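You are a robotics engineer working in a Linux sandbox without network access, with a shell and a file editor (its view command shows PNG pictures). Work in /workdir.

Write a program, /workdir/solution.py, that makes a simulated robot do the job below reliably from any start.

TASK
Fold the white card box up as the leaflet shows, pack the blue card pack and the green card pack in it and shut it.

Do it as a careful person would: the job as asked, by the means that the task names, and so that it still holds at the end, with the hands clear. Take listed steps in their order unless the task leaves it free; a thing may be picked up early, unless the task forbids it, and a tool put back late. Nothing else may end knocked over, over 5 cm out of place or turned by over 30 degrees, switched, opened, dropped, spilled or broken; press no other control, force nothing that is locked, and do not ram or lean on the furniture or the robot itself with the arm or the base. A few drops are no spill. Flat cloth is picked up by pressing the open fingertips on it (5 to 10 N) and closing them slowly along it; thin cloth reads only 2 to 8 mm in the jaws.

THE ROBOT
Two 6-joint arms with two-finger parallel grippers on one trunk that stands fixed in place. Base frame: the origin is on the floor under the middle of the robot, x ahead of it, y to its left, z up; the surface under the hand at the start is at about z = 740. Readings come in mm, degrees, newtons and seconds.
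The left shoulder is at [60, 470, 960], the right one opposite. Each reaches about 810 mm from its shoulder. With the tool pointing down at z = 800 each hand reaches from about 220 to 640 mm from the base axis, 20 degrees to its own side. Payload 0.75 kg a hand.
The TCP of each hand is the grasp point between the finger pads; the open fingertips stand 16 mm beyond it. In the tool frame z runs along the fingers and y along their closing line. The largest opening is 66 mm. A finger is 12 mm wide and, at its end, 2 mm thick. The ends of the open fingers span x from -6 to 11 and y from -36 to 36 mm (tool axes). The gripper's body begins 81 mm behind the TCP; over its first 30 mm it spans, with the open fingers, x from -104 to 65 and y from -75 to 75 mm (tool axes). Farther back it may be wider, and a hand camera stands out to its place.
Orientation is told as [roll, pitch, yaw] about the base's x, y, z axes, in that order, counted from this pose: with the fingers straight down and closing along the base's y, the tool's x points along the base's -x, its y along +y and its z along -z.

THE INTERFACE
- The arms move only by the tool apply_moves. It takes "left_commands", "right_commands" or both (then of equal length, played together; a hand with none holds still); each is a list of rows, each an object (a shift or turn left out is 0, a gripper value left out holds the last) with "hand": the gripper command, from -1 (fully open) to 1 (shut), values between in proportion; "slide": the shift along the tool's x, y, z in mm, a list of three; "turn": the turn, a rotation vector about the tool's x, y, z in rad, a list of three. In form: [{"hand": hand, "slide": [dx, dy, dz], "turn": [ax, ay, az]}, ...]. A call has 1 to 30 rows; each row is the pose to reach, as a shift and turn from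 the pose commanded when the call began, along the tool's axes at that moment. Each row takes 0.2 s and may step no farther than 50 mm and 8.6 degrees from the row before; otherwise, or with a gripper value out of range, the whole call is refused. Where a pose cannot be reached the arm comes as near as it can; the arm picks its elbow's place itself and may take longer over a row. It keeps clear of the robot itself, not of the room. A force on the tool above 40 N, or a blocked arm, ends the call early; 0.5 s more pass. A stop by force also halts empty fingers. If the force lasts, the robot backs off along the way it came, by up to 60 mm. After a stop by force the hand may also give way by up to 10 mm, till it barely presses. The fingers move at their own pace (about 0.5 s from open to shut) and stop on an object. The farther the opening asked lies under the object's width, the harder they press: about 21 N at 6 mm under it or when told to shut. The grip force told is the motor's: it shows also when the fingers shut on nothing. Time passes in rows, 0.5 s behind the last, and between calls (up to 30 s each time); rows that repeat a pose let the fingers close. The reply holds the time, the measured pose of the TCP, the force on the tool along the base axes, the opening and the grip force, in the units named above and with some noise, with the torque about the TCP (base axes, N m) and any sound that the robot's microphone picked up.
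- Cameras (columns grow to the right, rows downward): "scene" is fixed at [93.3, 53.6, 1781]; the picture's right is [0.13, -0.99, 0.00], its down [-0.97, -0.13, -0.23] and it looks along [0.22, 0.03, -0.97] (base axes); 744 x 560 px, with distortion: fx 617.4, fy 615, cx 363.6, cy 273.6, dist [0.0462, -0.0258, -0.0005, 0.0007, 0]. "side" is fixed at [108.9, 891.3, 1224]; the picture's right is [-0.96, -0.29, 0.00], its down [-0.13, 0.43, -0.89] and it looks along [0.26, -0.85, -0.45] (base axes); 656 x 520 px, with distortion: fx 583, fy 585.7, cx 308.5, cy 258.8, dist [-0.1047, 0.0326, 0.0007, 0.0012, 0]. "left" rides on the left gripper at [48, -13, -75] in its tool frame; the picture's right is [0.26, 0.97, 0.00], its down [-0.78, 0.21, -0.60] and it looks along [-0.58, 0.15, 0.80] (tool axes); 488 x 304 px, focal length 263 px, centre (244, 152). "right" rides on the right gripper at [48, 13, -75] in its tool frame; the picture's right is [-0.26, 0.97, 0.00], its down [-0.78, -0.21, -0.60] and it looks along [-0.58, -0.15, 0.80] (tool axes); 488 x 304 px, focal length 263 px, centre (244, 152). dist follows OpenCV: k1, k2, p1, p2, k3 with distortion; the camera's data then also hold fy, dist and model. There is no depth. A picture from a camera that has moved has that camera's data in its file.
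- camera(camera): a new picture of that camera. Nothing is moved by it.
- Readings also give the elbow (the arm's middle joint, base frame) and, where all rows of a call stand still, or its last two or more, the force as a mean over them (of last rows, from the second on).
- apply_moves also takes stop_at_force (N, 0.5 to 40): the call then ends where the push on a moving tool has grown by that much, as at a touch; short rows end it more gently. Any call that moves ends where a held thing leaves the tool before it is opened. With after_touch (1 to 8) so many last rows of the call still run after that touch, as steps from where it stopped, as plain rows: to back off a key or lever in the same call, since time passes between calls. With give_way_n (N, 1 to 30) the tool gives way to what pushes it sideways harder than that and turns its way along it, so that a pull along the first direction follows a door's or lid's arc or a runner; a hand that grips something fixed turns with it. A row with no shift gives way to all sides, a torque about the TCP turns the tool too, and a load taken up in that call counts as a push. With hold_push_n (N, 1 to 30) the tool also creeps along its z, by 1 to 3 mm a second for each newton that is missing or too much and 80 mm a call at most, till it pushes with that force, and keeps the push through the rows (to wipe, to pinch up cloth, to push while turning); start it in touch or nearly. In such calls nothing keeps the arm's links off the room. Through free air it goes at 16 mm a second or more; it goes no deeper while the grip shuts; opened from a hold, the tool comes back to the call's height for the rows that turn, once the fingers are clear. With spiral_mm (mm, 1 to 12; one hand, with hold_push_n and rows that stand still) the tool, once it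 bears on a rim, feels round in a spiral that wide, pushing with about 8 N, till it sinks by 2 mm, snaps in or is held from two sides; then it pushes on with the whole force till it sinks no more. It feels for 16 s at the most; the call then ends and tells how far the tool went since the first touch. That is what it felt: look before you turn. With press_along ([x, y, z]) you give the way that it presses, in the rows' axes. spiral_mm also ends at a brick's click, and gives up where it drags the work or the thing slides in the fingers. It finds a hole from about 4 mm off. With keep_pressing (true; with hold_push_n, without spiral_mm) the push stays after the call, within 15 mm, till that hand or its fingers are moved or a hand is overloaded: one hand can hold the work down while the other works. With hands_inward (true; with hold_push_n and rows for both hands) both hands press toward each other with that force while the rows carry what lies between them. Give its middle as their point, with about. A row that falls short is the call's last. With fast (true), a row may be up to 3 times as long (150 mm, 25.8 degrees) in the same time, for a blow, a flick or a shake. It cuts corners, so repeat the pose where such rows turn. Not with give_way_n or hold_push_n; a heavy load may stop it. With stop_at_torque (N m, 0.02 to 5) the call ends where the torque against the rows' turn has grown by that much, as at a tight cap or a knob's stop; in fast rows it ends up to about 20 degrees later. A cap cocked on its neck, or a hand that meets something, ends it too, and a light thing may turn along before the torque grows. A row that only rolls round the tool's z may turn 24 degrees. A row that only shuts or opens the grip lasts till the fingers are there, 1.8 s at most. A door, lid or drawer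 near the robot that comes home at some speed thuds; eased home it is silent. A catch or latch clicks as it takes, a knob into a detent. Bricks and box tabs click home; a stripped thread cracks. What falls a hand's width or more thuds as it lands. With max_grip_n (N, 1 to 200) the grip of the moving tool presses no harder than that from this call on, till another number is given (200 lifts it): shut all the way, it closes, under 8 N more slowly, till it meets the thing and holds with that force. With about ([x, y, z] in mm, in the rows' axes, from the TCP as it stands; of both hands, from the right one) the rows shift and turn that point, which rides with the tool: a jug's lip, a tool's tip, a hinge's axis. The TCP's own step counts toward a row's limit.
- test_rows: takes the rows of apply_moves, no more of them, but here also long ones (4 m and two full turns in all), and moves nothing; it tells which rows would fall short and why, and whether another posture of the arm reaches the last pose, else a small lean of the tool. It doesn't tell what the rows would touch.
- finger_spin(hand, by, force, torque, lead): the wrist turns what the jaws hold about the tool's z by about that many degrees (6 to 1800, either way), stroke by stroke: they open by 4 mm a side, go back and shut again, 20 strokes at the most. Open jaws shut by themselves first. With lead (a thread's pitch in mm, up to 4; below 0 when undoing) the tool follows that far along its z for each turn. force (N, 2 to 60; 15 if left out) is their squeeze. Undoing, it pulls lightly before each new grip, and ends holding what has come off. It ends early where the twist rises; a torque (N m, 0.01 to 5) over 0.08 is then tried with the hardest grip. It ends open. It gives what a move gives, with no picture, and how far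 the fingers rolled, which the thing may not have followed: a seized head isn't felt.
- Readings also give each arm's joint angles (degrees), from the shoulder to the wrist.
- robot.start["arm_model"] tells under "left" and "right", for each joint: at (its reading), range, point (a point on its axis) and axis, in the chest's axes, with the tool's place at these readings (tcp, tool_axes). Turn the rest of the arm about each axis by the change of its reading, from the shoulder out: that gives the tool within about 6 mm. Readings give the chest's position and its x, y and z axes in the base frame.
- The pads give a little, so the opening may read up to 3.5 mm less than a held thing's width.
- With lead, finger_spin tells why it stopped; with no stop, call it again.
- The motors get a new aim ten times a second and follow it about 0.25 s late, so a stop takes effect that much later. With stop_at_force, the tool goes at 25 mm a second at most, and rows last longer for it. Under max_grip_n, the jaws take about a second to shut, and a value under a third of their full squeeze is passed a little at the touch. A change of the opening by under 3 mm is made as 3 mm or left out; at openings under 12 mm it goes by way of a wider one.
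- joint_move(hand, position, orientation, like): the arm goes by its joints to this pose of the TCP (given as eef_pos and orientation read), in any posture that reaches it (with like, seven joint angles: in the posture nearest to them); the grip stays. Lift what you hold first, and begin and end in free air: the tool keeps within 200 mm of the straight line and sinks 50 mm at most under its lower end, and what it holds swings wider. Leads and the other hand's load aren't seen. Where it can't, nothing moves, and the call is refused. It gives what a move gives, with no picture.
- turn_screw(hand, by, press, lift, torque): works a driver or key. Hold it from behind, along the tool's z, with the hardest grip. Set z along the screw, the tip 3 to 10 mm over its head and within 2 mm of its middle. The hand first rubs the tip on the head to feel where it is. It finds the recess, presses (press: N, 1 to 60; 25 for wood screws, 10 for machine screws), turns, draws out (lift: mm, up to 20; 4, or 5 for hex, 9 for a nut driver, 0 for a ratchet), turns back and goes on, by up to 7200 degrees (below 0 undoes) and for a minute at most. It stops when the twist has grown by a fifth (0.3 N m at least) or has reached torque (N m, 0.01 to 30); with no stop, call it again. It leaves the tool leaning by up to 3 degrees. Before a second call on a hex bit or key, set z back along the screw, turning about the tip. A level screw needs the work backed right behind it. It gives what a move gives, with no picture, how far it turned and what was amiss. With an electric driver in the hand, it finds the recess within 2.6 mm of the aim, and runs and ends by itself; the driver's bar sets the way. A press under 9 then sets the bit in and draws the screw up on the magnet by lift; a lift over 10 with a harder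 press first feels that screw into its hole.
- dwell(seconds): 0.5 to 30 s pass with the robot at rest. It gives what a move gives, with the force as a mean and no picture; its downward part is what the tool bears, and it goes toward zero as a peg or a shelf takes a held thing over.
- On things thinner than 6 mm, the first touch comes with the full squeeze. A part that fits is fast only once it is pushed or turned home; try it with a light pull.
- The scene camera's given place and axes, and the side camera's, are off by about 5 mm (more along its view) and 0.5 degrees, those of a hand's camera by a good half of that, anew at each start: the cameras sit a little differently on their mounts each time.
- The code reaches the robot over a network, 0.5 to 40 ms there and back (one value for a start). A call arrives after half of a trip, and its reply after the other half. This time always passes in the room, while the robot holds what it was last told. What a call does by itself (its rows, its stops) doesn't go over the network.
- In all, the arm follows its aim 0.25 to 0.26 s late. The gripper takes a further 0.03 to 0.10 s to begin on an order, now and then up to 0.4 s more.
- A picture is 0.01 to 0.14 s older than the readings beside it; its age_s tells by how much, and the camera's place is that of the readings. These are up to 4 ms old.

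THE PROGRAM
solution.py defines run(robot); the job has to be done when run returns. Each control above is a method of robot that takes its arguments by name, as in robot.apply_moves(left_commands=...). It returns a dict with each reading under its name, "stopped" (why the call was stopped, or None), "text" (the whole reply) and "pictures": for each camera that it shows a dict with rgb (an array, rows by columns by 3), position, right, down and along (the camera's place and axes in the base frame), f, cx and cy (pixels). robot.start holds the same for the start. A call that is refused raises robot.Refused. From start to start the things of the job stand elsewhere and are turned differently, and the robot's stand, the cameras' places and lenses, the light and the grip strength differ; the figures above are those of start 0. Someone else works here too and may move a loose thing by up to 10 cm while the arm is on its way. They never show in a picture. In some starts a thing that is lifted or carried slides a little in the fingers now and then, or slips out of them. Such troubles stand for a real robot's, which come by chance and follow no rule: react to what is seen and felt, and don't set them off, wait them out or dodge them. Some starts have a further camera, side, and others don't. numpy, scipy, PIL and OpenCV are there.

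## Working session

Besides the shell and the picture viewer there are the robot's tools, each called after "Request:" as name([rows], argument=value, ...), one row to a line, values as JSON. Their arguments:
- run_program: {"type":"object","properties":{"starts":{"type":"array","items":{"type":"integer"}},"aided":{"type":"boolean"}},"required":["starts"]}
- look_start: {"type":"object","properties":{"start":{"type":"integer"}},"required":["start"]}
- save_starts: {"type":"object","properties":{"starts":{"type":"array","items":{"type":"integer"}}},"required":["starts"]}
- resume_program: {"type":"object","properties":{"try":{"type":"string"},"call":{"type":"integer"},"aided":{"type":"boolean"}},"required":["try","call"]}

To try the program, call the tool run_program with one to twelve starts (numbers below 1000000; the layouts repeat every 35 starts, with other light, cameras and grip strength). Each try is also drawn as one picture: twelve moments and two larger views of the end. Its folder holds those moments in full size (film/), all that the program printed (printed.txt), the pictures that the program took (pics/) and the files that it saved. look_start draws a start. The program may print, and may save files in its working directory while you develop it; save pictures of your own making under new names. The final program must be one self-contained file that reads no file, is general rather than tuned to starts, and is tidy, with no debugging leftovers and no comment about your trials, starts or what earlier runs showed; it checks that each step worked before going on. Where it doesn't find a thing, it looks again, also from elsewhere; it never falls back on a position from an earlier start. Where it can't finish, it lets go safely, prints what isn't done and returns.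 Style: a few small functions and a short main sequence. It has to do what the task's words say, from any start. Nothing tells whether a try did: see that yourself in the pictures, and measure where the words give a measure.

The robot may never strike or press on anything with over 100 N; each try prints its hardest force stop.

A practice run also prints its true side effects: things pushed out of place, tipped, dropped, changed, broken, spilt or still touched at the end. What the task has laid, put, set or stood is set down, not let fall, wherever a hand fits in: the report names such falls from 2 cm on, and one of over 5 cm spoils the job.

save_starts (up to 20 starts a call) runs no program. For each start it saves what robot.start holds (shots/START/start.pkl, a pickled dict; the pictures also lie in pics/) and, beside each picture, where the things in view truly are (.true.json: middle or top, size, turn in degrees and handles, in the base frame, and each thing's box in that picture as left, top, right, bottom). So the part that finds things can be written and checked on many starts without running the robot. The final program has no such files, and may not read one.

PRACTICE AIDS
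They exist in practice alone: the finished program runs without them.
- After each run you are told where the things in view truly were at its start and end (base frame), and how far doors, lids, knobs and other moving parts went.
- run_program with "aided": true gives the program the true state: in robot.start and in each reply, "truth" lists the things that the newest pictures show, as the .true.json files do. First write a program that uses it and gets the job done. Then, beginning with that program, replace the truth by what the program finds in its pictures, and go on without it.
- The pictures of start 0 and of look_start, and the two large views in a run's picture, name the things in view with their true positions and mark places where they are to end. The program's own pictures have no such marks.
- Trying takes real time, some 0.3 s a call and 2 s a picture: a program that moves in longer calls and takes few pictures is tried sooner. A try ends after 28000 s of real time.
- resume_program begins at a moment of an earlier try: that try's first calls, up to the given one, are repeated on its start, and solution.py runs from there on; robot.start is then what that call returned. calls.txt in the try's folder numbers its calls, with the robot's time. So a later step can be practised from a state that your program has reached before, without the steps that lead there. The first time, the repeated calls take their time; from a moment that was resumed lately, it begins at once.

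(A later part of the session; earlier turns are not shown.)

```bash
cd /workdir && cat src/a_core.py src/b_vision.py
```

```text
"""Fold up the mailer box, put both card packs in it and shut it."""
import re

import cv2
import numpy as np
from scipy.ndimage import map_coordinates
from scipy.optimize import least_squares
from scipy.spatial.transform import Rotation

TABLE_Z = 740.0
TIP = np.array([3.0, 0.0, 16.0])  # middle of the fingertips, from the TCP in tool axes
WRIST = np.array([-3.0, 0.0, -216.0])  # from the fingertips
REACH = 575.0  # the farthest that the wrist is asked to be from its shoulder
OPEN = 66.0
JOINT_STIFFNESS = np.array([65, 280, 230, 80, 100, 20]) * 1e3  # N mm per radian
JOINT_SAG = np.radians([0, 0.3, 0.05, 0, 0, 0])
JOINT_DRAG = np.radians([0.07, 0.7, 0.4, 0.1, 0.2, 0.1])  # how far friction keeps a joint behind its aim


class Failed(Exception):
    """A step could not be done."""


# ---------------------------------------------------------------- poses

def pose(position=(0, 0, 0), rotation=np.eye(3)):
    result = np.eye(4)
    result[:3, :3], result[:3, 3] = rotation, position
    return result


def rotation(axes, *degrees):
    return Rotation.from_euler(axes, degrees if len(axes) > 1 else degrees[0], degrees=True).as_matrix()


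def turn_of(matrix):
    return cv2.Rodrigues(np.ascontiguousarray(matrix[:3, :3]))[0].ravel()


def turned(vector):
    return cv2.Rodrigues(np.array(vector, float))[0]


def apply(frame, points):
    return np.asarray(points, float) @ frame[:3, :3].T + frame[:3, 3]


def on_table(x, y, yaw):
    return pose((x, y, TABLE_Z), rotation("z", yaw))


def tool(x, y, z, heading, tilt=0.0, spin=0.0, finger=0.0):
    """Fingertip pose: tilted from straight down so as to point toward heading, then spun.

    At spin 0 the fingers close across the heading. finger is the working point's place on the closing line.
    """
    axes = rotation("ZYZ", heading, -tilt, spin) @ np.diag([-1.0, 1.0, -1.0])
    return pose((x, y, z), axes) @ pose((0, -finger, 0))


def between(a, b, share):
    turn = turn_of(a[:3, :3].T @ b[:3, :3])
    return pose(a[:3, 3] + share * (b[:3, 3] - a[:3, 3]), a[:3, :3] @ turned(share * turn))


# ---------------------------------------------------------------- arms

class Arm:
    """One arm's kinematics. True joint angles are the read ones plus `zero`."""

    def __init__(self, name, start):
        model = start["arm_model"][name]
        self.name = name
        self.used = [i for i, axis in enumerate(model["axis"]) if any(axis)]
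        self.at = np.radians(model["at"])[self.used]
        self.limits = np.radians(model["range"])[self.used].T
        self.points = np.add(model["point"], start["chest position"])[self.used]
        self.axes = np.array(model["axis"])[self.used]
        tool_axes = Rotation.from_matrix(np.transpose(model["tool_axes"])).as_matrix()
        self.home = pose(np.add(model["tcp"], start["chest position"]), tool_axes) @ pose(TIP)
        self.zero, self.opening = np.zeros(6), OPEN
        self.read(start)
        self.restart()

    def forward(self, joints):
        """The fingertip pose and its Jacobian."""
        frame, points, axes = np.eye(4), [], []
        for point, axis, angle in zip(self.points, self.axes, joints - self.at):
            points.append(apply(frame, point))
            axes.append(frame[:3, :3] @ axis)
            turn = turned(axis * angle)
            frame = frame @ pose(point - turn @ point, turn)
        frame = frame @ self.home
        return frame, np.hstack([np.cross(axes, frame[:3, 3] - points), axes]).T

    def inverse(self, goal, joints):
        weight = np.array([1, 1, 1, 100, 100, 100])
        for _ in range(60):
            frame, jacobian = self.forward(joints)
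            error = weight * np.r_[goal[:3, 3] - frame[:3, 3], turn_of(goal[:3, :3] @ frame[:3, :3].T)]
            if np.abs(error).max() < 0.02:
                break
            jacobian = jacobian * weight[:, None]
            step = np.linalg.solve(jacobian.T @ jacobian + (4 + error @ error) * np.eye(6), jacobian.T @ error)
            joints = np.clip(joints + step, *self.limits)
        return joints

    def read(self, reply):
        axes = rotation("xyz", *reply[self.name + "_orientation"]) @ np.diag([-1.0, 1.0, -1.0])
        self.told = pose(reply[self.name + "_eef_pos"], axes) @ pose(TIP)
        self.joints = self.inverse(self.told, np.radians(reply[self.name + "_joint angles"])[self.used])
        self.width = reply[self.name + "_width"]
        self.force = np.array(reply.get(self.name + "_mean force", reply[self.name + "_contact_force"]))

    @property
    def pose(self):
        return self.forward(self.joints + self.zero)[0]

    def restart(self):
        """Take the place where the arm stands as its goal and as what it was last told."""
        self.goal, self.goal_joints = self.pose, self.joints + self.zero
        self.command = self.told
        self.drag, self.trim, self.push = np.zeros(6), np.zeros(6), np.zeros(3)

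    def command_for(self, goal, push):
        """What to ask of the soft joints so that the fingertips come to goal and press with push."""
        joints = self.inverse(goal, self.goal_joints)
        self.drag = np.clip(self.drag + 3 * (joints - self.goal_joints), -JOINT_DRAG, JOINT_DRAG)
        self.goal, self.goal_joints, self.push = goal, joints, push
        load = self.forward(joints)[1][:3].T @ push / JOINT_STIFFNESS
        return self.forward(joints - self.zero - JOINT_SAG + self.drag + self.trim + load)[0]

    def row(self, command, opening):
        span = pose(TIP) @ np.linalg.inv(self.command) @ command @ pose(-TIP)
        return {"hand": float(1 - 2 * opening / OPEN), "slide": span[:3, 3].tolist(),
                "turn": Rotation.from_matrix(span[:3, :3]).as_rotvec().tolist()}


def rows_needed(start, end, speed):
    """How many rows it takes from one (goal, push, opening) to the next."""
    span = np.linalg.inv(start[0]) @ end[0]
    way, turn, push = map(np.linalg.norm, (span[:3, 3], turn_of(span), end[1] - start[1]))
    return 1 + int(max(way / (0.2 * speed), max(way / 42, turn / 0.11) + push / 5))


class Rig:
    """Both arms and the cameras. Goals are true fingertip poses in the base frame."""

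    def __init__(self, robot):
        self.robot = robot
        self.left, self.right = self.arms = Arm("left", robot.start), Arm("right", robot.start)
        self.mounts = {name: np.zeros(6) for name in robot.start["pictures"]}
        self.fixed_cameras = [name for name in ("scene", "side") if name in self.mounts]

    def look(self, name):
        picture = self.robot.camera(camera=name)["pictures"][name]
        return View(picture, name, getattr(self, name, None), self.mounts[name])

    def move(self, paths, speed=150.0, widths=None, pushes=None, rest=1, **options):
        """Lead the arms in step through their goals; an opening and a push may be given for each goal."""
        widths, pushes = widths or {}, pushes or {}
        legs = max([np.size(path) // 16 for path in paths.values()], default=1)
        plans = {arm: [(arm.goal, arm.push, arm.opening),
                       *zip(np.broadcast_to(paths.get(arm, arm.goal), (legs, 4, 4)),
                            np.broadcast_to(pushes.get(arm, arm.push), (legs, 3)),
                            np.broadcast_to(widths.get(arm, arm.opening), legs))]
                 for arm in self.arms if arm in {*paths, *widths, *pushes}}
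        steps = {arm: [] for arm in plans}
        for leg in range(legs):
            count = max(rows_needed(*plan[leg:leg + 2], speed) for plan in plans.values())
            for arm, plan in plans.items():
                goals, forces, openings = zip(*plan[leg:leg + 2])
                for share, push, opening in zip(*[np.linspace(*ends, count + 1)[1:] for ends in ((0, 1), forces, openings)]):
                    steps[arm].append((arm.command_for(between(*goals, share), push), opening))
        steps = {arm: rows + rows[-1:] * rest for arm, rows in steps.items()}
        for first in range(0, len(steps[arm]), 30):
            self.send({arm: rows[first:first + 30] for arm, rows in steps.items()}, options)

    def send(self, steps, options):
        reply = self.robot.apply_moves(
            **{arm.name + "_commands": [arm.row(*step) for step in rows] for arm, rows in steps.items()}, **options)
        for arm in self.arms:
            arm.read(reply)
        for arm, rows in steps.items():
            arm.command, arm.opening = rows[-1]
        emptied = re.search(r"row (\d+).*left the tool", reply["stopped"] or "")
        if emptied:  # card that folds between the fingers gives this stop too; callers check what they hold
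            steps = {arm: steps.get(arm, [(arm.command, arm.opening)] * len(rows))[max(int(emptied[1]) - 2, 0):]
                     for arm in self.arms}
            for arm in self.arms:
                arm.command = arm.told
            self.send(steps, options)
        elif reply["stopped"]:
            for arm in self.arms:
                arm.restart()
            raise Failed(reply["stopped"])

    def settle(self, *arms, within=2.0):
        """In free air, take out what is left between the fingertips and their goals."""
        for _ in range(4):
            astray = [arm for arm in arms if np.linalg.norm((arm.goal - arm.pose)[:3, 3]) > within]
            if not astray:
                return
            for arm in astray:
                error = arm.goal_joints - arm.joints - arm.zero
                slack = np.clip(arm.drag + 4 * error, -JOINT_DRAG, JOINT_DRAG) - arm.drag
                arm.drag, arm.trim = arm.drag + slack, np.clip(arm.trim + 0.8 * (error - slack / 4), -0.03, 0.03)
            self.move({arm: arm.goal for arm in astray})


# ---------------------------------------------------------------- the box
# Box frame: origin under the middle of the floor, y toward the lid, x toward the far side, z up.

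CARD = 2.7


def mirrored(half):
    return half + [(-x, y) for x, y in reversed(half)]


def box_panels():
    """name: (parent, a point on the crease, the crease's axis, outline as it lies flat)"""
    panels = {
        "floor": (None, (0, 0), (0, 0), mirrored([(86.4, -74.1), (86.4, 74.1)])),
        "front": ("floor", (0, -74.1), (-1, 0), mirrored([(87.7, -132.1), (87.7, -74.1)])),
        "rim": ("front", (0, -132.1), (-1, 0), mirrored([(83.4, -138.9), (83.4, -132.1)])),
        "inner": ("rim", (0, -138.9), (-1, 0), mirrored(
            [(29.5, -194.3), (33, -197.3), (62.5, -197.3), (66, -194.3), (81, -194.3), (83.4, -138.9)])),
        "back": ("floor", (0, 74.1), (1, 0), mirrored([(86.4, 74.1), (86.4, 132.1)])),
        "lid": ("back", (0, 132.1), (1, 0), mirrored([(82, 132.1), (82, 270.1)])),
        "flap": ("lid", (0, 270.1), (1, 0), mirrored([(76.5, 270.1), (65, 319.3)])),
    }
    wall = np.array([(86.4, -70.6), (144.4, -70.6), (144.4, 70.6), (86.4, 70.6)])
    ear = np.array([(89.5, 70.6), (142.3, 70.6), (142.3, 110), (131.5, 130), (89.5, 130)])
    wing = np.array([(82, 139), (91, 140.5), (100, 146), (110, 156.5), (121.5, 173.5), (131, 192.5),
                     (131, 243), (82, 262.5)])
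    for name, side in (("far", 1), ("near", -1)):
        panels[name + " side"] = ("floor", (86.4 * side, 0), (0, -side), (wall * (side, 1))[::side])
        panels[name + " wing"] = ("lid", (82 * side, 0), (0, -side), (wing * (side, 1))[::side])
        for word, end in (("back", 1), ("front", -1)):
            panels[f"{name} {word} ear"] = (name + " side", (0, 70.6 * end), (end, 0), (ear * (side, end))[::side * end])
    return panels


PANELS = box_panels()


def inside(outline, points):
    """Which of the 2-D points lie within the outline."""
    a = np.asarray(outline, float)
    b = np.roll(a, -1, axis=0)
    x, y = points[..., 0, None], points[..., 1, None]
    crossing = a[:, 0] + (y - a[:, 1]) * (b[:, 0] - a[:, 0]) / (b[:, 1] - a[:, 1] + 1e-9)
    return (((a[:, 1] > y) != (b[:, 1] > y)) & (x < crossing)).sum(-1) % 2 == 1


def on_blank(points):
    return np.any([inside(panel[3], points) for panel in PANELS.values()], axis=0)


def cut_edges(outline):
    """Points along a panel's cut edges, and the outward direction at each."""
    points, outward = [], []
    for a, b in zip(np.array(outline), np.roll(outline, -1, axis=0)):
        length = np.linalg.norm(b - a)
        along = (b - a) / length
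        for distance in np.arange(4, length - 3, 4):
            points.append(a + distance * along)
            outward.append((along[1], -along[0]))
    points, outward = np.pad(points, ((0, 0), (0, 1))), np.pad(outward, ((0, 0), (0, 1)))
    cut = ~on_blank(points + 0.5 * outward)
    return points[cut], outward[cut]


def flat_marks():
    """What shows of the flat blank: its rim, and the slits and slots as dark lines."""
    points, outward = map(np.concatenate, zip(*[cut_edges(panel[3]) for panel in PANELS.values()]))
    rim = ~on_blank(points + 5 * outward)
    lines = [(side * x, -67, 0, 0, 1, 0) for side in (1, -1) for x in range(32, 64, 3)]
    lines += [(side * x, end * y, 0, 1, 0, 0) for side in (1, -1) for x, end in ((88.6, -1), (88, 1))
              for y in range(77, 128, 3)]
    marks = np.r_[np.c_[points, outward][rim], lines]
    return marks[:, :3] + (0, 0, CARD), marks[:, 3:], np.arange(len(marks)) >= rim.sum()


def finger_marks():
    """Points on the open fingertips' outline as a hand camera sees it, and the outline's direction there."""
    lines = [((-3.3, 33, 0), (3.4, 33, 0), 1, np.linspace(0.15, 0.85, 5)),
             ((4.9, 34.2, 0), (10.3, 45.2, -26), 1, np.linspace(0.15, 1, 12)),
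             ((-4.8, 33, 0), (-13.7, 35.3, -26), -1, np.linspace(0.15, 1, 12))]
    points = np.array([a + share * np.subtract(b, a) for a, b, _, shares in lines for share in shares])
    along = np.array([np.subtract(b, a) * sign / 10 for a, b, sign, shares in lines for _ in shares])
    return np.r_[points, points * (1, -1, 1)], np.r_[along, along * (-1, 1, -1)]


# ---------------------------------------------------------------- pictures

class View:
    """A picture with the true place of its camera."""

    def __init__(self, picture, name, arm, mount):
        self.name, self.arm = name, arm
        self.rgb = cv2.GaussianBlur(np.asarray(picture["rgb"], np.float32), (0, 0), 0.8)
        self.focal = np.array([picture["f"], picture.get("fy", picture["f"])])
        self.centre = np.array([picture["cx"], picture["cy"]]) - 0.5
        self.distortion = picture.get("dist", np.zeros(5))
        self.given = pose(picture["position"], np.transpose([picture[key] for key in ("right", "down", "along")]))
        if arm:
            self.joints, self.given = arm.joints, np.linalg.inv(arm.told) @ self.given
        self.place(mount, arm.zero if arm else None)

    def place(self, mount, zero):
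        self.carrier = self.arm.forward(self.joints + zero)[0] if self.arm else np.eye(4)
        self.frame = self.carrier @ self.given @ pose(mount[:3], turned(mount[3:]))

    def project(self, points):
        local = (points - self.frame[:3, 3]) @ self.frame[:3, :3]
        x, y = np.moveaxis(np.clip(local[..., :2] / np.maximum(local[..., 2:], 1e-3), -3, 3), -1, 0)
        k1, k2, p1, p2, k3 = self.distortion
        r = np.minimum(x * x + y * y, 1.2)
        gain = 1 + r * (k1 + r * (k2 + r * k3))
        return self.centre + self.focal * np.stack([x * gain + 2 * p1 * x * y + p2 * (r + 2 * x * x),
                                                    y * gain + 2 * p2 * x * y + p1 * (r + 2 * y * y)], -1)

    def across(self, points, along):
        """Where points on an edge show, and the unit direction across that edge in the picture."""
        pixels = self.project(points)
        normals = (self.project(points + along) - pixels)[:, ::-1] * (1, -1)
        return pixels, normals / (np.linalg.norm(normals, axis=1, keepdims=True) + 1e-9)

    def from_above(self, image, xs, ys, z):
        """The image laid on a level grid: rows go with xs, columns with ys."""
        grid = np.stack(np.meshgrid(xs, ys, [z], indexing="ij"), -1)[:, :, 0]
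        return cv2.remap(image, self.project(grid).astype(np.float32), None, cv2.INTER_LINEAR)

    def robot_mask(self):
        red = self.rgb[..., 0]
        dark = np.uint8((red < 0.4 * np.percentile(red, 95)) & (red < 1.6 * self.rgb[..., 2] + 15))
        return cv2.dilate(cv2.morphologyEx(dark, cv2.MORPH_OPEN, np.ones((9, 9))), np.ones((7, 7)))

    def card_or_table(self):
        """+1 where the picture shows white card, -1 where it shows the wooden table, 0 elsewhere."""
        red, green, blue = np.moveaxis(self.rgb + 4, -1, 0)
        tint = np.log(red / blue)
        lit = red > 0.3 * np.percentile(red, 95)
        card = np.median(tint[blue >= np.percentile(blue, 95)])
        white = (np.abs(tint - card) < 0.3) & (blue > 0.45 * np.percentile(blue, 97))
        return np.float32(white) - np.float32(lit & (tint > card + 0.35) & (red > green))


def sample(image, pixels, outside=np.nan):
    return map_coordinates(image, [pixels[..., 1], pixels[..., 0]], np.float32, order=1, cval=outside)


def find_blank(views):
    """The flat blank's rough place (x, y, yaw), by matching its shape on the table."""
    xs, ys, span = np.arange(-240, 1000, 4.0), np.arange(-640, 860, 4.0), np.arange(-360, 361, 4.0)
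    seen = np.mean([view.from_above(view.card_or_table(), xs, ys, TABLE_Z + CARD) for view in views], axis=0)
    shape = np.float32(on_blank(np.stack(np.meshgrid(span, span, indexing="ij"), -1)))
    shape = 2 * shape - cv2.dilate(shape, np.ones((11, 11))) - 0.8 * cv2.erode(shape, np.ones((11, 11)))
    best = (0.0, None)
    for yaw in range(-180, 180, 2):
        template = cv2.warpAffine(shape, cv2.getRotationMatrix2D((90, 90), yaw, 1), shape.shape)
        _, score, _, (column, row) = cv2.minMaxLoc(cv2.matchTemplate(seen, template, cv2.TM_CCORR))
        if score > best[0]:
            best = (score, np.array([xs[row + 90], ys[column + 90], yaw], float))
    return best[1] if best[0] > 0.2 * np.abs(shape).sum() else None


def match_blank(view, place, reach):
    """Pair marks of the flat blank with the edges near them: (box points, pixels, normals)."""
    points, outward, is_line = FLAT_MARKS
    frame = on_table(*place)
    world, outward = apply(frame, points), outward @ frame[:3, :3].T
    pixels, normals = view.across(world, np.cross(outward, (0, 0, 1)))
    shifts = np.arange(-reach, reach + 0.1, 0.25)
    wide = 1.5 + 2.5 * np.abs(np.sum((view.project(world + outward) - pixels) * normals, 1, keepdims=True))
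    blue = view.rgb[..., 2] / np.percentile(view.rgb[..., 2], 95)

    def level(offset, image=blue):
        return sample(image, pixels[:, None] + normals[:, None] * (shifts + offset)[..., None])

    line = np.minimum(level(-wide), level(wide)) - (level(-wide / 3) + level(0 * wide) + level(wide / 3)) / 3
    score = np.where(is_line[:, None], line, level(-np.ones((1, 1))) - level(np.ones((1, 1))))
    score = np.nan_to_num(score) * (level(0 * wide, view.robot_mask()) == 0)
    found = score.max(1) > 0.12
    return points[found], (pixels + normals * shifts[score.argmax(1), None])[found], normals[found]


def match_fingers(view, reach):
    """Pair the open fingertips' outline with the edges near it: (tool points, pixels, normals)."""
    points, along = finger_marks()
    pixels, normals = view.across(apply(view.carrier, points), along @ view.carrier[:3, :3].T)
    shifts = np.arange(-reach, reach, 0.1)
    spots = pixels[:, None] + normals[:, None] * shifts[:, None]
    red = np.sqrt(view.rgb[..., 0] + 10)
    score = np.nan_to_num(sample(red, spots + normals[:, None]) - sample(red, spots - normals[:, None]))
    score *= sample(red, spots - 3 * normals[:, None]) < 0.65 * red.max()
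    found = score.max(1) > 1
    return points[found], (pixels + normals * shifts[score.argmax(1), None])[found], normals[found]


def misfit(view, frame, match):
    points, pixels, normals = match
    return np.sum((view.project(apply(frame, points)) - pixels) * normals, axis=1)


def fit_blank(views, place):
    """Refine the flat blank's place with the cameras taken as they are."""
    for reach in (10, 5, 3):
        matches = [match_blank(view, place, reach) for view in views]
        place = least_squares(
            lambda x: np.concatenate([misfit(v, on_table(*x), m) for v, m in zip(views, matches)] + [(x - place) / 50]),
            place, loss="cauchy", f_scale=reach / 4).x
    return place


def fit_rig(rig, views, place):
    """Fit joint zeros, camera mounts and the blank's place to views of the flat blank.

    Gives that place and the share of the marks that agree in the worst hand view.
    """
    names = list(rig.mounts)
    spread = np.array([[0.03, 0.02, 0.02, 0.05, 0.05, 0.05]] * 2 + [
        [6, 6, 10, 0.01, 0.01, 0.01] if name in rig.fixed_cameras else [3, 3, 3, 0.005, 0.005, 0.005] for name in names])

    def install(x):
        values = x[3:].reshape(-1, 6) * spread
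        rig.left.zero, rig.right.zero = values[:2]
        rig.mounts = dict(zip(names, values[2:]))
        for view in views:
            view.place(rig.mounts[view.name], view.arm and view.arm.zero)
        return place + x[:3]

    def errors(x):
        frame = on_table(*install(x))
        parts = [misfit(view, frame, match) for view, match in zip(views, blank)]
        parts += [misfit(view, view.carrier, match) for view, match in fingers]
        parts = np.concatenate(parts)
        return np.r_[np.sign(parts) * np.sqrt(np.log1p((parts * 6 / reach) ** 2)), x[:3] / 10, 2 * x[3:]]

    x = np.zeros(3 + spread.size)
    for reach in (45, 35, 25, 18, 12, 7, 4, 3):
        now = install(x)
        blank = [match_blank(view, now, reach if view.arm else min(reach, 10)) for view in views]
        fingers = [(view, match_fingers(view, min(reach, 22))) for view in views if view.arm]
        x = least_squares(errors, x, max_nfev=8).x
    frame = on_table(*install(x))
    agree = [np.sum(np.abs(misfit(v, frame, m)) < 1.5) / (len(m[0]) + 10) for v, m in zip(views, blank) if v.arm]
    for arm in rig.arms:
        arm.goal_joints = arm.goal_joints + arm.zero
        arm.goal = arm.forward(arm.goal_joints)[0]
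    return install(x), min(agree)


FLAT_MARKS = flat_marks()
```

```bash
cd /workdir && cat src/b_zbox.py src/c_setup.py src/d_fold.py src/e_lid.py
```

```text
class Box:
    """Where the box stands (x, y, yaw) and how far each crease is folded."""

    def __init__(self, place):
        self.place, self.angles = np.array(place, float), dict.fromkeys(PANELS, 0.0)

    @property
    def frame(self):
        return on_table(*self.place)

    def panel_frames(self):
        """For each panel, the frame that takes its flat outline to where it is."""
        frames = {None: self.frame}
        for name, (parent, point, axis, _) in PANELS.items():
            point, turn = np.r_[point, CARD / 2], turned(np.r_[axis, 0] * np.radians(self.angles[name]))
            frames[name] = frames[parent] @ pose(point - turn @ point, turn)
        return frames


# ---------------------------------------------------------------- getting ready

def shifted(goal, x=0.0, y=0.0, z=0.0):
    return pose((x, y, z)) @ goal


def lowered(goal, z, opening=OPEN):
    """The goal at that height at which the fingertips' lowest corner is z above the table."""
    return shifted(goal, z=TABLE_Z + z + 4.9 * abs(goal[2, 0]) + opening / 2 * abs(goal[2, 1]) - goal[2, 3])


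def park(rig, *arms):
    goals = {rig.left: tool(330, 520, 960, -20), rig.right: tool(330, -470, 960, 20)}
    rig.move({arm: goals[arm] for arm in arms or rig.arms}, 200)


def calibrate(rig, place):
    """Look at the flat blank from many postures and fit the arms and cameras to what is seen."""
    postures = [(0, 150, 110, 60, 20, 20), (20, 100, 90, 80, 5, -60), (0, 130, 130, 85, -15, 0),
                (10, 110, 80, 70, 25, 80), (-10, 190, 70, 90, 35, 0), (0, 60, 120, 60, 10, 130)]
    views = [rig.look(name) for name in rig.fixed_cameras]
    for arm, side in ((rig.left, -1), (rig.right, 1)):
        for x, y, z, heading, tilt, spin in postures:
            goal = tool(340 + x, place[1] / 2 - side * y, TABLE_Z + z, side * heading, tilt, side * spin)
            rig.move({arm: goal}, 200, widths={arm: OPEN}, rest=3)
            views.append(rig.look(arm.name))
        park(rig, arm)
    place, agreement = fit_rig(rig, views, place)
    note("calibrated", place, agreement, np.degrees(rig.left.zero), np.degrees(rig.right.zero))
    return place


# ---------------------------------------------------------------- folding

WORK_Y = -10.0
CLOSE = (318, WORK_Y, 0)
AWAY = (352, WORK_Y, 25)
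HOME = (358, WORK_Y, 0)


def facing(arm):
    """The heading, in the box's frame, from this arm's end of the box toward the other."""
    return -90 if arm.name == "left" else 90


def aim(arm, frame, x, y, z, tilt):
    """A fingertip pose in the box's frame, tilted toward the arm's end by at least this much and enough to reach."""
    while np.linalg.norm(apply(frame @ tool(x, y, z, facing(arm), tilt), WRIST) - arm.points[1]) > REACH and tilt < 42:
        tilt += 2
    return frame @ tool(x, y, z, facing(arm), tilt)


def press_down(rig, goals, force, opening=OPEN):
    """Set the fingertips on the card and bear down on it."""
    goals = {arm: lowered(goal, CARD) for arm, goal in goals.items()}
    travel(rig, {arm: shifted(goal, z=12) for arm, goal in goals.items()}, widths={arm: opening for arm in goals})
    rig.move({arm: [goal, goal] for arm, goal in goals.items()}, 30,
             pushes={arm: [(0, 0, -2), (0, 0, -force)] for arm in goals})


def hold(rig, box, arm, x, y, tilt=30, opening=OPEN):
    press_down(rig, {arm: aim(arm, box.frame, x, y, 0, tilt)}, 18, opening)


def lift_off(rig, *arms, height=85):
    """Take the hands up from the work, and each back toward its own side."""
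    paths = {}
    for arm in arms:
        up, y = lowered(arm.goal, height), arm.goal[1, 3]
        paths[arm] = [arm.goal, up, shifted(up, y=(max(y, WORK_Y + 130) if arm is rig.left else min(y, WORK_Y - 150)) - y)]
    rig.move(paths, 120, pushes={arm: (0, 0, 0) for arm in arms})


def travel(rig, goals, height=85, widths=None):
    """Go to the goals over the top of the box."""
    def above(goal):
        return shifted(goal, z=max(0, TABLE_Z + height - goal[2, 3]))
    for arm in goals:
        arm.trim = np.zeros(6)
    rig.move({arm: [above(arm.goal), above(goal), goal] for arm, goal in goals.items()}, widths=widths)


def slide_box(rig, box, place, ends=(105, -150)):
    """Slide the box to a place on the table, with both hands bearing on it."""
    for _ in range(3):
        if (np.abs(box.place - place) < (6, 15, 3)).all():
            return
        spots = {arm: min((-25, 0, 25), key=lambda x: abs(apply(box.frame, (x, y, 0))[0] - 360)) for arm, y in zip(rig.arms, ends)}
        press_down(rig, {arm: aim(arm, box.frame, spots[arm], y, 0, 12) for arm, y in zip(rig.arms, ends)}, 14)
        carries = [on_table(*stop) @ np.linalg.inv(box.frame) for stop in np.linspace(box.place, place, 6)]
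        ways = {arm: (carries[-1] @ arm.goal - arm.goal)[:2, 3] for arm in rig.arms}
        rig.move({arm: [carry @ arm.goal for carry in carries] for arm in rig.arms}, 50, rest=2,
                 pushes={arm: (*(6.5 * way / (np.linalg.norm(way) + 2)), -14) for arm, way in ways.items()})
        show(rig, 'slid', *rig.arms)
        lift_off(rig, *rig.arms)
        observe(rig, box)


class Crease:
    """A crease that lies on the table, with the hand that works on the panel beyond it."""

    def __init__(self, box, arm, x, y, outward, width, heading, tilt, lean, opening=OPEN):
        self.arm, self.width, self.lean, self.opening = arm, width, lean, opening
        self.frame = box.frame @ pose((x, y, CARD / 2), rotation("z", outward))
        self.posture = tool(0, 0, 0, heading - outward, tilt)

    def hand(self, radius, angle, lean=None):
        """The pose that puts the lowest corner of the outer fingertip on this place round the crease."""
        spot = rotation("y", -angle) @ (radius, 0, 0)
        goal = self.frame @ pose(spot, rotation("y", self.lean if lean is None else lean)) @ self.posture
        return shifted(goal @ pose((0, -np.sign(self.posture[0, 1]) * self.opening / 2, 0)), z=4.9 * abs(goal[2, 0]))

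    def force(self, angle, inward, onward):
        """A push toward the crease and onward round it."""
        return self.frame[:3, :3] @ rotation("y", -angle) @ (-inward, 0, onward)


def pry_up(rig, crease, holder, thrust=14, top=52):
    """Raise a flat panel: thrust a fingertip against its edge, and carry the edge up by friction."""
    arm, weight = crease.arm, holder.push
    beside, against = [lowered(crease.hand(crease.width + gap, 0), -2) for gap in (7, 0)]
    travel(rig, {arm: shifted(beside, z=14)}, widths={arm: OPEN})
    rig.settle(arm, within=3)
    rig.move({arm: [beside, against]}, 25, pushes={arm: [(0, 0, -4), crease.force(0, 6, -4)]})
    show(rig, 'beside', arm, holder, frame=crease.frame)
    for angles in ([0], [7, 14, 21], np.linspace(30, top, 3), []):
        if np.linalg.norm((arm.pose - arm.goal)[:3, 3]) > 11:
            show(rig, 'SLIPPED')
            break
        if not len(angles):
            rig.robot.dwell(seconds=4)
            break
        forces = np.array([crease.force(a, thrust * (1 - a / 250), np.interp(a, (0, 7, 21, 60), (-3, 1.5, 4, 3))) for a in angles])
        rig.move({arm: [shifted(crease.hand(crease.width, a), z=-1.5) for a in angles]}, 15, rest=2,
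                 pushes={arm: forces, holder: weight - forces * (0.8, 0.8, 0)})
        show(rig, 'pry %d' % angles[-1], arm, frame=crease.frame)
    rig.move({arm: [arm.goal, shifted(arm.goal, z=25)]}, 60, pushes={arm: (0, 0, 0), holder: weight})
    show(rig, 'pried')


def fold_over(rig, crease, holder, top):
    """Push a raised panel over to this angle, and keep it there while the crease sets."""
    arm, weight, radius = crease.arm, holder.push, crease.width - 14
    travel(rig, {arm: crease.hand(crease.width + 4, 7)}, widths={arm: crease.opening})
    for angles in ([35, 55, 75], [95, 115], [135, top]):
        forces = np.array([crease.force(a, 0, a / 27) for a in angles])
        rig.move({arm: [crease.hand(radius - 8 * (a < 90), a) for a in angles]}, 30, rest=2,
                 pushes={arm: forces, holder: weight - forces * (0.8, 0.8, 0)})
        show(rig, 'fold %d' % angles[-1], arm, frame=crease.frame)
    rig.robot.dwell(seconds=10)
    show(rig, 'held', arm, frame=crease.frame)
    rig.move({arm: [crease.hand(radius, a) for a in (top, 125, 100, 70)]}, 50, pushes={arm: (0, 0, 0), holder: weight})
    lift_off(rig, arm)
    show(rig, 'folded')


def raise_side(rig, box, side):
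    left, right = rig.arms
    def crease(y):
        return Crease(box, right, 86.4 * side, y, 90 - 90 * side, 58, 90, 28, 7)
    hold(rig, box, left, -30 * side, -30, opening=40)
    pry_up(rig, crease(-60), left, 14)
    lift_off(rig, left)
    hold(rig, box, left, -30 * side, 55, opening=40)
    fold_over(rig, crease(-45), left, 141)
    lift_off(rig, left)
    observe(rig, box)


def fold_ear(rig, box, side, end, top=155):
    """Sweep an ear round with a fingertip low down, where it does not bend the side wall."""
    arm = rig.left if end > 0 else rig.right
    flip = np.array([side, end, 1])

    def hand(angle, opening):
        spot = flip * ((86.4, 70.6, 13) + rotation("z", angle) @ (2 + 4 * np.sin(np.radians(angle)), 46, 0))
        lean = rotation("y", -side * np.interp(angle, (85, 145), (0, 24)))
        return box.frame @ pose(spot, lean) @ tool(0, 0, 0, facing(arm), 26, finger=side * end * opening / 2)

    def sweep(*angles, effort=1 / 28):
        openings = np.interp(angles, (0, 30, 85, 110), (50, 30, 30, 0))
        pushes = [box.frame[:3, :3] @ (flip * (rotation("z", angle) @ (-effort * angle, 0, 0))) for angle in angles]
        rig.move({arm: list(map(hand, angles, openings))}, 45, widths={arm: openings}, pushes={arm: pushes})
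        show(rig, 'ear %d' % angles[-1], arm, frame=box.frame)

    travel(rig, {arm: hand(-35, 50)}, widths={arm: 50})
    sweep(0, 30, 60, 85)
    sweep(110, 135, top)
    sweep(130, 110, effort=1 / 70)
    rig.robot.dwell(seconds=7)
    show(rig, 'held', arm, frame=box.frame)
    rig.move({arm: hand(70, 0)}, pushes={arm: (0, 0, 0)})
    lift_off(rig, arm)
    show(rig, 'ear free')


def roll_front(rig, box):
    left, right = rig.arms

    def hand(y, z, lean, opening=0):
        """The pose with the leading fingertip at this place from the front crease."""
        return box.frame @ pose((0, y - 74.1, z), rotation("x", lean)) @ tool(0, 0, 0, 0, finger=opening / 2)

    def carried(front, inner):
        spot = rotation("x", -front) @ (0, -61, 0) + rotation("x", -inner) @ (0, -30, 0)
        return hand(spot[1], spot[2] + CARD / 2, 90 - inner)

    hold(rig, box, left, 0, 50, 38, 0)
    crease = Crease(box, right, 0, -135.5, -90, 58.8, 0, 0, 20)
    pry_up(rig, crease, left, 10)
    travel(rig, {right: crease.hand(64, 8, 30)})
    rig.move({right: [crease.hand(45, 30, 30), crease.hand(30, 60, 30)]}, 30, rest=2)
    show(rig, 'under', right, frame=box.frame, cams=['side'])
    rig.move({right: carried(0, 60)}, 40, widths={right: 0}, rest=3)
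    show(rig, 'gripped', right, frame=box.frame)
    rig.move({right: [carried(a, 60 + a / 3) for a in range(15, 91, 15)]}, 30, rest=2)
    show(rig, 'up', right, frame=box.frame, cams=['side'])
    rig.robot.dwell(seconds=8)
    rig.move({right: carried(65, 75)}, 40)
    rig.move({right: [right.goal, right.goal @ pose((0, 0, -55))]}, 60, widths={right: 50})
    show(rig, 'let go', cams=['side'])
    checkpoint(rig, 'front up', place=box.place)
    tuck_front(rig, box)


def hold_sides_up(rig, box):
    """Lay the left fingers across the back ears and draw them together: the sides stand upright and the box is held."""
    left = rig.left
    over, resting, drawn, eased = [box.frame @ tool(0, 27, z, -90, 62) for z in (70, 54, 41, 43)]
    travel(rig, {left: over}, widths={left: OPEN})
    rig.settle(left)
    rig.move({left: resting}, 20, pushes={left: (0, 0, -7)}, rest=2)
    rig.move({left: drawn}, 4, widths={left: 29}, rest=2)
    show(rig, 'drawn', left, frame=box.frame)
    rig.move({left: eased}, widths={left: left.width + 5}, rest=2)
    rig.move({}, pushes={left: (0, 0, -14)}, rest=2)
    show(rig, 'pressed', left, frame=box.frame)


def on_inner_wall(box, front, bend, lean, opening):
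    """The pose with the leading fingertip on the inner wall, for these angles of the front wall and the roll."""
    spot = rotation("x", -front) @ ((0, -58, 0) + rotation("x", -bend / 2) @ (0, -6.8, 0) + rotation("x", -bend) @ (0, -42, 0))
    return box.frame @ pose(spot + (50, -74.1, CARD / 2), rotation("x", lean)) @ tool(0, 0, 0, 0, finger=opening / 2)


def tuck_front(rig, box):
    left, right = rig.arms
    travel(rig, {right: on_inner_wall(box, 32, 12, 40, 62)}, 140, {right: 62})
    for way in ([(46, 18, 40, 62), (70, 30, 32, 62), (84, 50, 20, 62), (85, 70, 15, 62), (85, 90, 10, 62)], [(86, 110, 8, 60), (87, 130, 5, 52), (88, 150, 3, 40)], [(90, 168, 2, 22)]):
        rig.move({right: [on_inner_wall(box, *stop) for stop in way]}, 30, widths={right: [stop[3] for stop in way]}, rest=2)
        show(rig, 'roll', right, frame=box.frame)
    rig.move({right: box.frame @ tool(50, -70.7, 22, 0)}, 10, widths={right: 0}, rest=3)
    show(rig, 'pinch', right, frame=box.frame)
    checkpoint(rig, 'pinched', place=box.place)
    press_tabs(rig, box)


def press_tabs(rig, box):
    left, right = rig.arms
    rig.move({}, pushes={right: (0, 0, -5)}, rest=5, max_grip_n=7)
    show(rig, 'light', right, frame=box.frame); note(rig.robot.last['right_gripper_force'])
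    rig.move({left: [left.goal, shifted(left.goal, z=55)]}, pushes={left: (0, 0, 0)})
    over, on = [box.frame @ tool(-56, -80, z, -74, 56, 45) for z in (82, 65)]
    travel(rig, {left: over}, 100, {left: 0})
    show(rig, 'left over', right, frame=box.frame)
    rig.move({right: shifted(right.goal, z=-6)}, 5, pushes={right: (0, 0, -14)}, rest=3)
    show(rig, 'slid', right, frame=box.frame)
    for force in (10, 20, 30):
        rig.move({left: on}, 25, pushes={left: (0, 0, -force)}, rest=8)
        show(rig, 'press', left, right, frame=box.frame); note([TRUTH[k]['now'] for k in ('F', 'rim', 'in')])
    rig.robot.dwell(seconds=8)
    show(rig, 'dwelt', left, right, frame=box.frame); note([TRUTH[k]['now'] for k in ('F', 'rim', 'in')])
    rig.move({}, pushes={right: (0, 0, 0)})
    rig.move({}, widths={right: 40}, rest=3, max_grip_n=200)
    show(rig, 'open')
    lift_off(rig, left)
    lift_off(rig, right)
    observe(rig, box)


# ---------------------------------------------------------------- the lid

def carry_tray(rig, box, place):
    """Take the tray by its front wall and slide it to a place."""
    right, grip = rig.right, tool(0, -70.7, 35, 0, 15)
    travel(rig, {right: box.frame @ grip}, widths={right: 40})
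    rig.move({}, widths={right: 0}, rest=3)
    rig.move({right: [on_table(*stop) @ grip for stop in np.linspace(box.place, place, 4)]}, 70, rest=2)
    rig.move({}, widths={right: 40}, rest=2)
    lift_off(rig, right)
    observe(rig, box)


def fold_wing(rig, box, side):
    left, right = rig.arms
    crease = Crease(box, left, 82 * side, 230, 90 - 90 * side, 49, -90, 30, 7)
    hold(rig, box, right, -35 * side, 200, 26, 30)
    pry_up(rig, crease, right)
    lift_off(rig, right)
    hold(rig, box, right, -35 * side, 158, 16, 30)
    fold_over(rig, crease, right, 150)
    lift_off(rig, right)
    observe(rig, box)


def fold_flap(rig, box):
    left, right = rig.arms
    hold(rig, box, right, 0, 160, 16, 60)
    pry_up(rig, Crease(box, left, -15, 270.1, 90, 49.2, 0, 26, 10), right)
    fold_over(rig, Crease(box, left, -35, 270.1, 90, 49.2, 0, 20, 40, 0), right, 160)
    lift_off(rig, right)
    observe(rig, box)


def on_lid(box, back, lid, radius, tilt, off=5):
    """The left hand's pose with its fingertips on the outside of the lid, for these angles of back wall and lid."""
    spot = rotation("x", back) @ ((0, 58, 0) + rotation("x", lid) @ (0, radius, -off))
    return box.frame @ tool(*(spot + (0, 74.1, CARD / 2)), -90, tilt)


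def raise_lid(rig, box):
    left, right = rig.arms
    over, on = [box.frame @ tool(0, -69, z, 90, 50) for z in (80, 65)]
    travel(rig, {right: over, left: box.frame @ tool(0, 285, 9, -90, 30)}, widths={right: 50, left: 30})
    rig.settle(left, right)
    rig.move({right: on}, 25, pushes={right: (0, 0, -14)})
    show(rig, 'rim held', right, left, frame=box.frame)
    for angles in ([0], [10, 20], [30, 40, 50, 60]):
        pushes = [box.frame[:3, :3] @ rotation("x", a) @ (0, -6, 1) for a in angles]
        rig.move({left: [on_lid(box, 0, a, 142, 30, -7) for a in angles]}, 40, pushes={left: pushes}, rest=2)
        show(rig, 'lid pry', left, frame=box.frame)
    rig.robot.dwell(seconds=4)
    rig.move({left: on_lid(box, 0, 60, 175, 30)}, 60, pushes={left: (0, 0, 0)})
    rig.move({left: [on_lid(box, 0, 35, 170, 40), on_lid(box, 0, 15, 160, 55)]})
    show(rig, 'behind', left, frame=box.frame)
    for way in ([(0, 24, 120, 60), (15, 40, 115, 60)], [(50, 42, 115, 55), (85, 35, 115, 50)], [(90, 45, 115, 45)], [(90, 62, 115, 40)]):
        rig.move({left: [on_lid(box, *stop) for stop in way]}, 50, rest=2)
        show(rig, 'over', left, frame=box.frame)
    show(rig, 'pic', cams=['side', 'right'])
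    checkpoint(rig, 'lid over', place=box.place)


def shut_lid(rig, box):
    left, right = rig.arms
    rig.move({right: [right.goal, shifted(right.goal, y=-30, z=12)]}, 50, pushes={right: (0, 0, 0)})
    for lid in (70, 78, 86, 91):
        rig.move({left: on_lid(box, 90, lid, 115, 35)}, 30, rest=2)
        show(rig, 'down', left, frame=box.frame)
    for force in (10, 25):
        rig.move({}, pushes={left: (0, 0, -force)}, rest=4)
        show(rig, 'press', left, frame=box.frame)
    rig.robot.dwell(seconds=8)
    lift_off(rig, left, height=170)
    for _ in range(3):
        show(rig, 'free', cams=['side'])
        rig.robot.dwell(seconds=8)
```

```bash
cd /workdir && cat dev/hooks.py dev/x6.py dev/x4.py dev/x5.py dev/env.py dev/dry.py dev/tr.py
```

```text
# ================================================================ development hooks
import pickle, glob, os, json
np.set_printoptions(suppress=True, precision=1, linewidth=220)
SH = {'white card box': 'box', 'wall top': 'rim', 'front wall': 'F', 'inner wall': 'in', 'right front ear': 'eFF', 'left front ear': 'eNF', 'right back ear': 'eFB', 'left back ear': 'eNB',
      'lid': 'lid', 'right side': 'SF', 'left side': 'SN', 'back wall': 'B', 'right lid wing': 'wF', 'left lid wing': 'wN', 'lid flap': 'flap'}
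ORDER = 'SF SN eFF eNF eFB eNB F rim in B lid wF wN flap'.split()
TRUTH = {}
def note(*a):
    with open('log.txt', 'a') as f: print(*a, file=f)
def boxpts(x0, x1, y0, y1, z0, z1, d=8):
    g = np.stack(np.meshgrid(*[np.linspace(a, b, int((b - a) / d) + 2) for a, b in ((x0, x1), (y0, y1), (z0, z1))]), -1).reshape(-1, 3)
    return g[((g == [x0, y0, z0]) | (g == [x1, y1, z1])).any(1)]
BODY = np.concatenate([boxpts(-33, 35, -75, 75, -108, -76), boxpts(-108, -58, -22, 22, -143, -95), boxpts(-58, 22, -16, 16, -135, -108), boxpts(-30, 30, -38, 38, -200, -130)]) - TIP
def hand_points(arm, width):
    s = 13 if arm.name == 'right' else -13
    P = [BODY, boxpts(42, 66, s - 11, s + 13, -95, -69) - TIP]
    for z in np.arange(0, 93, 4.0):
        x0, x1 = np.interp(z, [0, 66, 75, 92], [-4.8, -28, -20, -20]), np.interp(z, [0, 26, 55, 64, 75, 92], [4.9, 10.3, 19, 28, 20, 20])
        y0, y1 = 0.09 * min(z, 70), np.interp(z, [0, 26, 50, 70], [1.5, 12.2, 21, 25])
        for sg in (1, -1): P.append([(x, sg * (width / 2 + y), -z) for x in np.linspace(x0, x1, 5) for y in (y0, (y0 + y1) / 2, y1)])
    return np.concatenate(P)
def clearance(rig, poses=None, widths=None):
    from scipy.spatial import cKDTree
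    P = [apply(poses[i] if poses else a.pose, hand_points(a, widths[i] if widths else a.width)) for i, a in enumerate(rig.arms)]
    out = {'hands': cKDTree(P[0]).query(P[1])[0].min()}
    for p, n in zip(P, 'LR'):
        out[n + 'plate'] = np.hypot(np.maximum(p[:, 0] - 176, 0), np.maximum(np.abs(p[:, 2] - 808) - 26, 0)).min()
        out[n + 'leaf'] = np.maximum((495 - p[:, 0]) * 0.81 + (p[:, 2] - 740) * 0.59, -115 - p[:, 1]).min()
        out[n + 'table'] = p[:len(BODY) + 60, 2].min() - 740
    return out
class Spy:
    def __init__(s, robot): s.r = robot; s.start = robot.start; s.Refused = robot.Refused; s.t = robot.start.get('t', 0); s.n = 0; s.seen = {}; s.take(robot.start)
    def take(s, r):
        if 't' in r: s.t = r['t']; s.seen = {}; s.last = {k: v for k, v in r.items() if k not in ('pictures', 'truth')}
        for t in r.get('truth', []):
            k = SH.get(t['name'].replace('white card box ', ''), t['name']); TRUTH[k] = s.seen[k] = t
    def __getattr__(s, name):
        def call(**kw):
            r = getattr(s.r, name)(**kw); s.n += 1; s.take(r)
            if name != 'camera':
                extra = [l for l in r['text'].split('\n') if not l.startswith(('t:', 'left_', 'right_', 'chest', 'stops so')) and 'joints allow' not in l]
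                if extra: note('   !! call', s.n, str(extra)[:330])
            return r
        return call
def angles(rig):
    s = rig.robot.seen; o = ''
    if 'box' in s: o = 'box%s %.0f t%.0f ' % (np.array(s['box']['centre']).astype(int), s['box']['yaw'], s['box'].get('tilt', 0))
    return o + ' '.join('%s=%.0f' % (k, s[k]['now']) for k in ORDER if k in s and abs(s[k]['now']) > 0.9)
def show(rig, tag, *arms, cams=(), frame=None):
    for c in cams:
        if c in rig.mounts: rig.look(c)
    F = np.linalg.inv(frame) if frame is not None else pose((0, 0, -740))
    o = '%d %s' % (rig.robot.n, tag)
    for a in arms:
        o += ' %s%s e%s F%s w%.0f' % (a.name[0].upper(), (F @ a.pose)[:3, 3], F[:3, :3] @ (a.pose - a.goal)[:3, 3], a.force.round().astype(int), a.width)
    note(o, '|', angles(rig))
_send = Rig.send
def send(rig, *a):
    ok = _send(rig, *a)
    c = {k: int(v) for k, v in clearance(rig).items() if v < 8}
    if c: note('   near', rig.robot.n, c)
    with open('trace.pkl', 'ab') as f:
        pickle.dump(dict(n=rig.robot.n, t=rig.robot.t, truth=dict(rig.robot.seen), moved=[x.name for x in a[0]], **{x.name: {k: getattr(x, k) for k in 'joints zero goal_joints drag trim push force width goal pose command'.split()} for x in rig.arms}), f)
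    return ok
Rig.send = send
_look = Rig.look
def look(rig, name):
    v = _look(rig, name); v.n = rig.robot.n
    with open('views.pkl', 'ab') as f:
        pickle.dump(dict(n=v.n, name=name, frame=v.frame, carrier=v.carrier, truth=dict(rig.robot.seen), arms=[(a.joints + a.zero, a.width) for a in rig.arms]), f)
    return v
Rig.look = look
def checkpoint(rig, tag, **extra):
    r = rig.robot.dwell(seconds=0.5)
    d = dict(arms=[dict(a.__dict__) for a in rig.arms], mounts=rig.mounts, fixed=rig.fixed_cameras, extra=extra, n=rig.robot.n, truth=TRUTH, more={k: v for k, v in rig.__dict__.items() if k not in ('robot', 'arms', 'left', 'right')})
    pickle.dump(d, open('cp_%.1f_%.1f_%.1f.pkl' % (r['t'], r['left_eef_pos'][0], r['right_eef_pos'][0]), 'wb'))
    note('CHECKPOINT', tag, 'call', rig.robot.n, 't', r['t'])
def begin(robot):
    spy = Spy(robot); r = robot.start
    if r['t'] == 0: return Rig(spy), None
    key = lambda f: np.abs(np.array(os.path.basename(f)[3:-4].split('_'), float) - (r['t'], r['left_eef_pos'][0], r['right_eef_pos'][0])).sum()
    f = min(sorted(glob.glob('/workdir/runs/*/cp_*.pkl'), reverse=True), key=key); d = pickle.load(open(f, 'rb')); note('resumed', f, key(f))
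    rig = Rig.__new__(Rig); rig.__dict__.update(d['more']); rig.robot = spy; spy.n = d['n']
    for k, v in d['truth'].items(): TRUTH.setdefault(k, v)
    rig.left, rig.right = rig.arms = Arm.__new__(Arm), Arm.__new__(Arm)
    for a, s in zip(rig.arms, d['arms']): a.opening = OPEN; a.__dict__.update(s); a.read(r)
    return rig, d['extra']
def true_place(rig):
    b = TRUTH['box']; ys = [b['yaw']]
    if 'B' in rig.robot.seen: ys.append(np.degrees(np.arctan2(TRUTH['B']['axis'][1], TRUTH['B']['axis'][0])))
    return np.array([b['centre'][0], b['centre'][1], np.mean(ys)]) + getattr(rig, 'offset', 0)
LONG = dict(SF='far side', SN='near side', eFF='far front ear', eNF='near front ear', eFB='far back ear', eNB='near back ear', F='front', rim='rim', B='back', lid='lid', wF='far wing', wN='near wing', flap='flap'); LONG['in'] = 'inner'
def true_observe(rig, box, *a, **k):
    show(rig, 'observe', cams=['scene', 'side'])
    box.place = true_place(rig)
    box.angles.update({LONG[k]: t['now'] for k, t in TRUTH.items() if k in LONG})
observe = true_observe
def run(robot):
    rig, st = begin(robot); L, R = rig.arms
    rig.offset = np.array([4, 1.9, 0]); box = Box(st['place']); observe(rig, box)
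    park(rig, L); carry_tray(rig, box, (358, -10, 0))
    checkpoint(rig, 'home', place=box.place)
    raise_lid(rig, box); shut_lid(rig, box)
    checkpoint(rig, 'shut', place=box.place)
observe = true_observe
def run(robot):
    rig, st = begin(robot); L, R = rig.arms
    rig.offset = np.array([4, 1.9, 0]); box = Box(st['place']); observe(rig, box)
    hold(rig, box, R, 0, -55, 38)
    for s in (1, -1): fold_ear(rig, box, s, 1)
    lift_off(rig, R); observe(rig, box)
    hold(rig, box, L, 0, 50, 38, 0)
    for s in (1, -1): fold_ear(rig, box, s, -1)
    lift_off(rig, L); observe(rig, box)
    checkpoint(rig, 'ears', place=box.place)
observe = true_observe
def run(robot):
    rig, st = begin(robot); L, R = rig.arms
    rig.offset = np.array([4, 1.9, 0]); box = Box(st['place']); observe(rig, box)
    press_tabs(rig, box)
    checkpoint(rig, 'front', place=box.place)
import sys,pickle,time,glob,os; sys.path.insert(0,'/workdir/dev')
from vis0 import truth, loadpic
from kin import load
for _f in sorted(glob.glob('/workdir/src/[a-y]_*.py'))+['/workdir/dev/hooks.py']: exec(compile(open(_f).read(),_f,'exec'))
note=print
class FakeR: pass
def mkrig(s=10):
    r=FakeR(); r.start=pickle.load(open(f'/workdir/shots/{s%35}/start.pkl','rb')); return Rig(r)
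def lastrun(k=1): return sorted(glob.glob('/workdir/runs/*'))[-k]
def records(path):
    f=open(path,'rb'); V=[]
    while 1:
        try: V.append(pickle.load(f))
        except EOFError: return V
def run_views(run):
    V=records(run+'/views.pkl'); F=[f for f in sorted(glob.glob(run+'/pics/*.png')) if not os.path.basename(f).startswith('000')]
    out=[]
    for d,f in zip(V,F):
        v=View(loadpic(f),d['name'],None,np.zeros(6)); v.frame=d['frame']; v.carrier=d['carrier']; v.d=d; v.file=f; out.append(v)
    return out
# exec this; then call the steps with rig, box.  Prints worst reach/clearance between show() calls
exec(open('/workdir/dev/env.py').read())
rig=mkrig(10); L,R=rig.arms
rig.robot.n=0; rig.robot.dwell=lambda **k: None
Q={'left':[], 'right':[]}; W={}
_cf=Arm.command_for
def cf(a,goal,push):
    prev=a.goal_joints; c=_cf(a,goal,push); f=a.forward(a.goal_joints)[0]
    Q[a.name].append((goal,np.linalg.norm((f-goal)[:3,3]),np.degrees(np.abs(a.goal_joints-prev).max()),np.degrees(np.minimum(a.goal_joints-a.limits[0],a.limits[1]-a.goal_joints).min()),
      np.linalg.norm(apply(c,(-3,0,-216))-a.points[1]), abs(np.degrees(a.goal_joints[4])))); return c
Arm.command_for=cf
NOW={a.name:(a.goal,66) for a in rig.arms}
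def low(k,v): W[k]=min(W.get(k,1e9),v)
def dsend(rig,steps,options):
    n=len(next(iter(steps.values()))); W['rows']=W.get('rows',0)+n+2.5
    for i in range(n):
        for a,rows in steps.items():
            sp=pose(TIP)@np.linalg.inv(a.command)@rows[i][0]@pose(-TIP); low('step',50-np.linalg.norm(sp[:3,3])+7); low('turn',8.6-np.degrees(np.linalg.norm(turn_of(sp)))+11.5); a.command=rows[i][0]
            if Q[a.name]:
                g,e,dj,lim,reach,wr=Q[a.name].pop(0); NOW[a.name]=(g,rows[i][1]); N=a.name[0].upper()
                low(N+'ik',12.5-e); low(N+'jump',32-dj); low(N+'limit',lim); low(N+'reach',606-reach); low(N+'wrist',wr)
        for k,v in clearance(rig,[NOW[a.name][0] for a in rig.arms],[NOW[a.name][1] for a in rig.arms]).items(): low(k,v)
    for a,rows in steps.items(): a.opening=a.width=rows[-1][1]; a.joints=a.goal_joints
    return True
Rig.send=dsend
def show(rig,tag,*a,**k):
    print(tag,'%.0fs'%(W.pop('rows',0)/5),{k:int(v) for k,v in W.items() if v<12}); W.clear()
def observe(rig,box,*a,**k): show(rig,'observe')
TRAY=[None]
_clear=clearance
def clearance(rig,poses,widths):
    out=_clear(rig,poses,widths)
    if TRAY[0] is not None:
        for a,p,w in zip(rig.arms,poses,widths):
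            q=np.abs(apply(np.linalg.inv(TRAY[0].frame)@p,hand_points(a,w)))
            d=q[:,:2]-(86.4,71); ring=np.where((d<0).all(1),-d.max(1),np.linalg.norm(np.maximum(d,0),axis=1))
            out[a.name[0].upper()+'tray']=np.hypot(np.maximum(ring-2,0),np.maximum(q[:,2]-60,0)).min()
    return out
exec(open('/workdir/dev/env.py').read())
a0,a1=int(sys.argv[1]),int(sys.argv[2]); run=sys.argv[3] if len(sys.argv)>3 else lastrun()
rig=mkrig(10)
for d in records(run+'/trace.pkl'):
    if a0<=d['n']<=a1:
        for a in d['moved']:
            x=d[a]; print(d['n'],a[0],x['pose'][:3,3],'e',(x['pose']-x['goal'])[:3,3],'F',x['force'],'q',np.degrees(x['joints']).round(),'trim',np.degrees(x['trim']),'dq',np.degrees(x['joints']+x['zero']-x['goal_joints']), int(clearance(rig,[d[k]['pose'] for k in ('left','right')],[d[k]['width'] for k in ('left','right')])['hands']))
```

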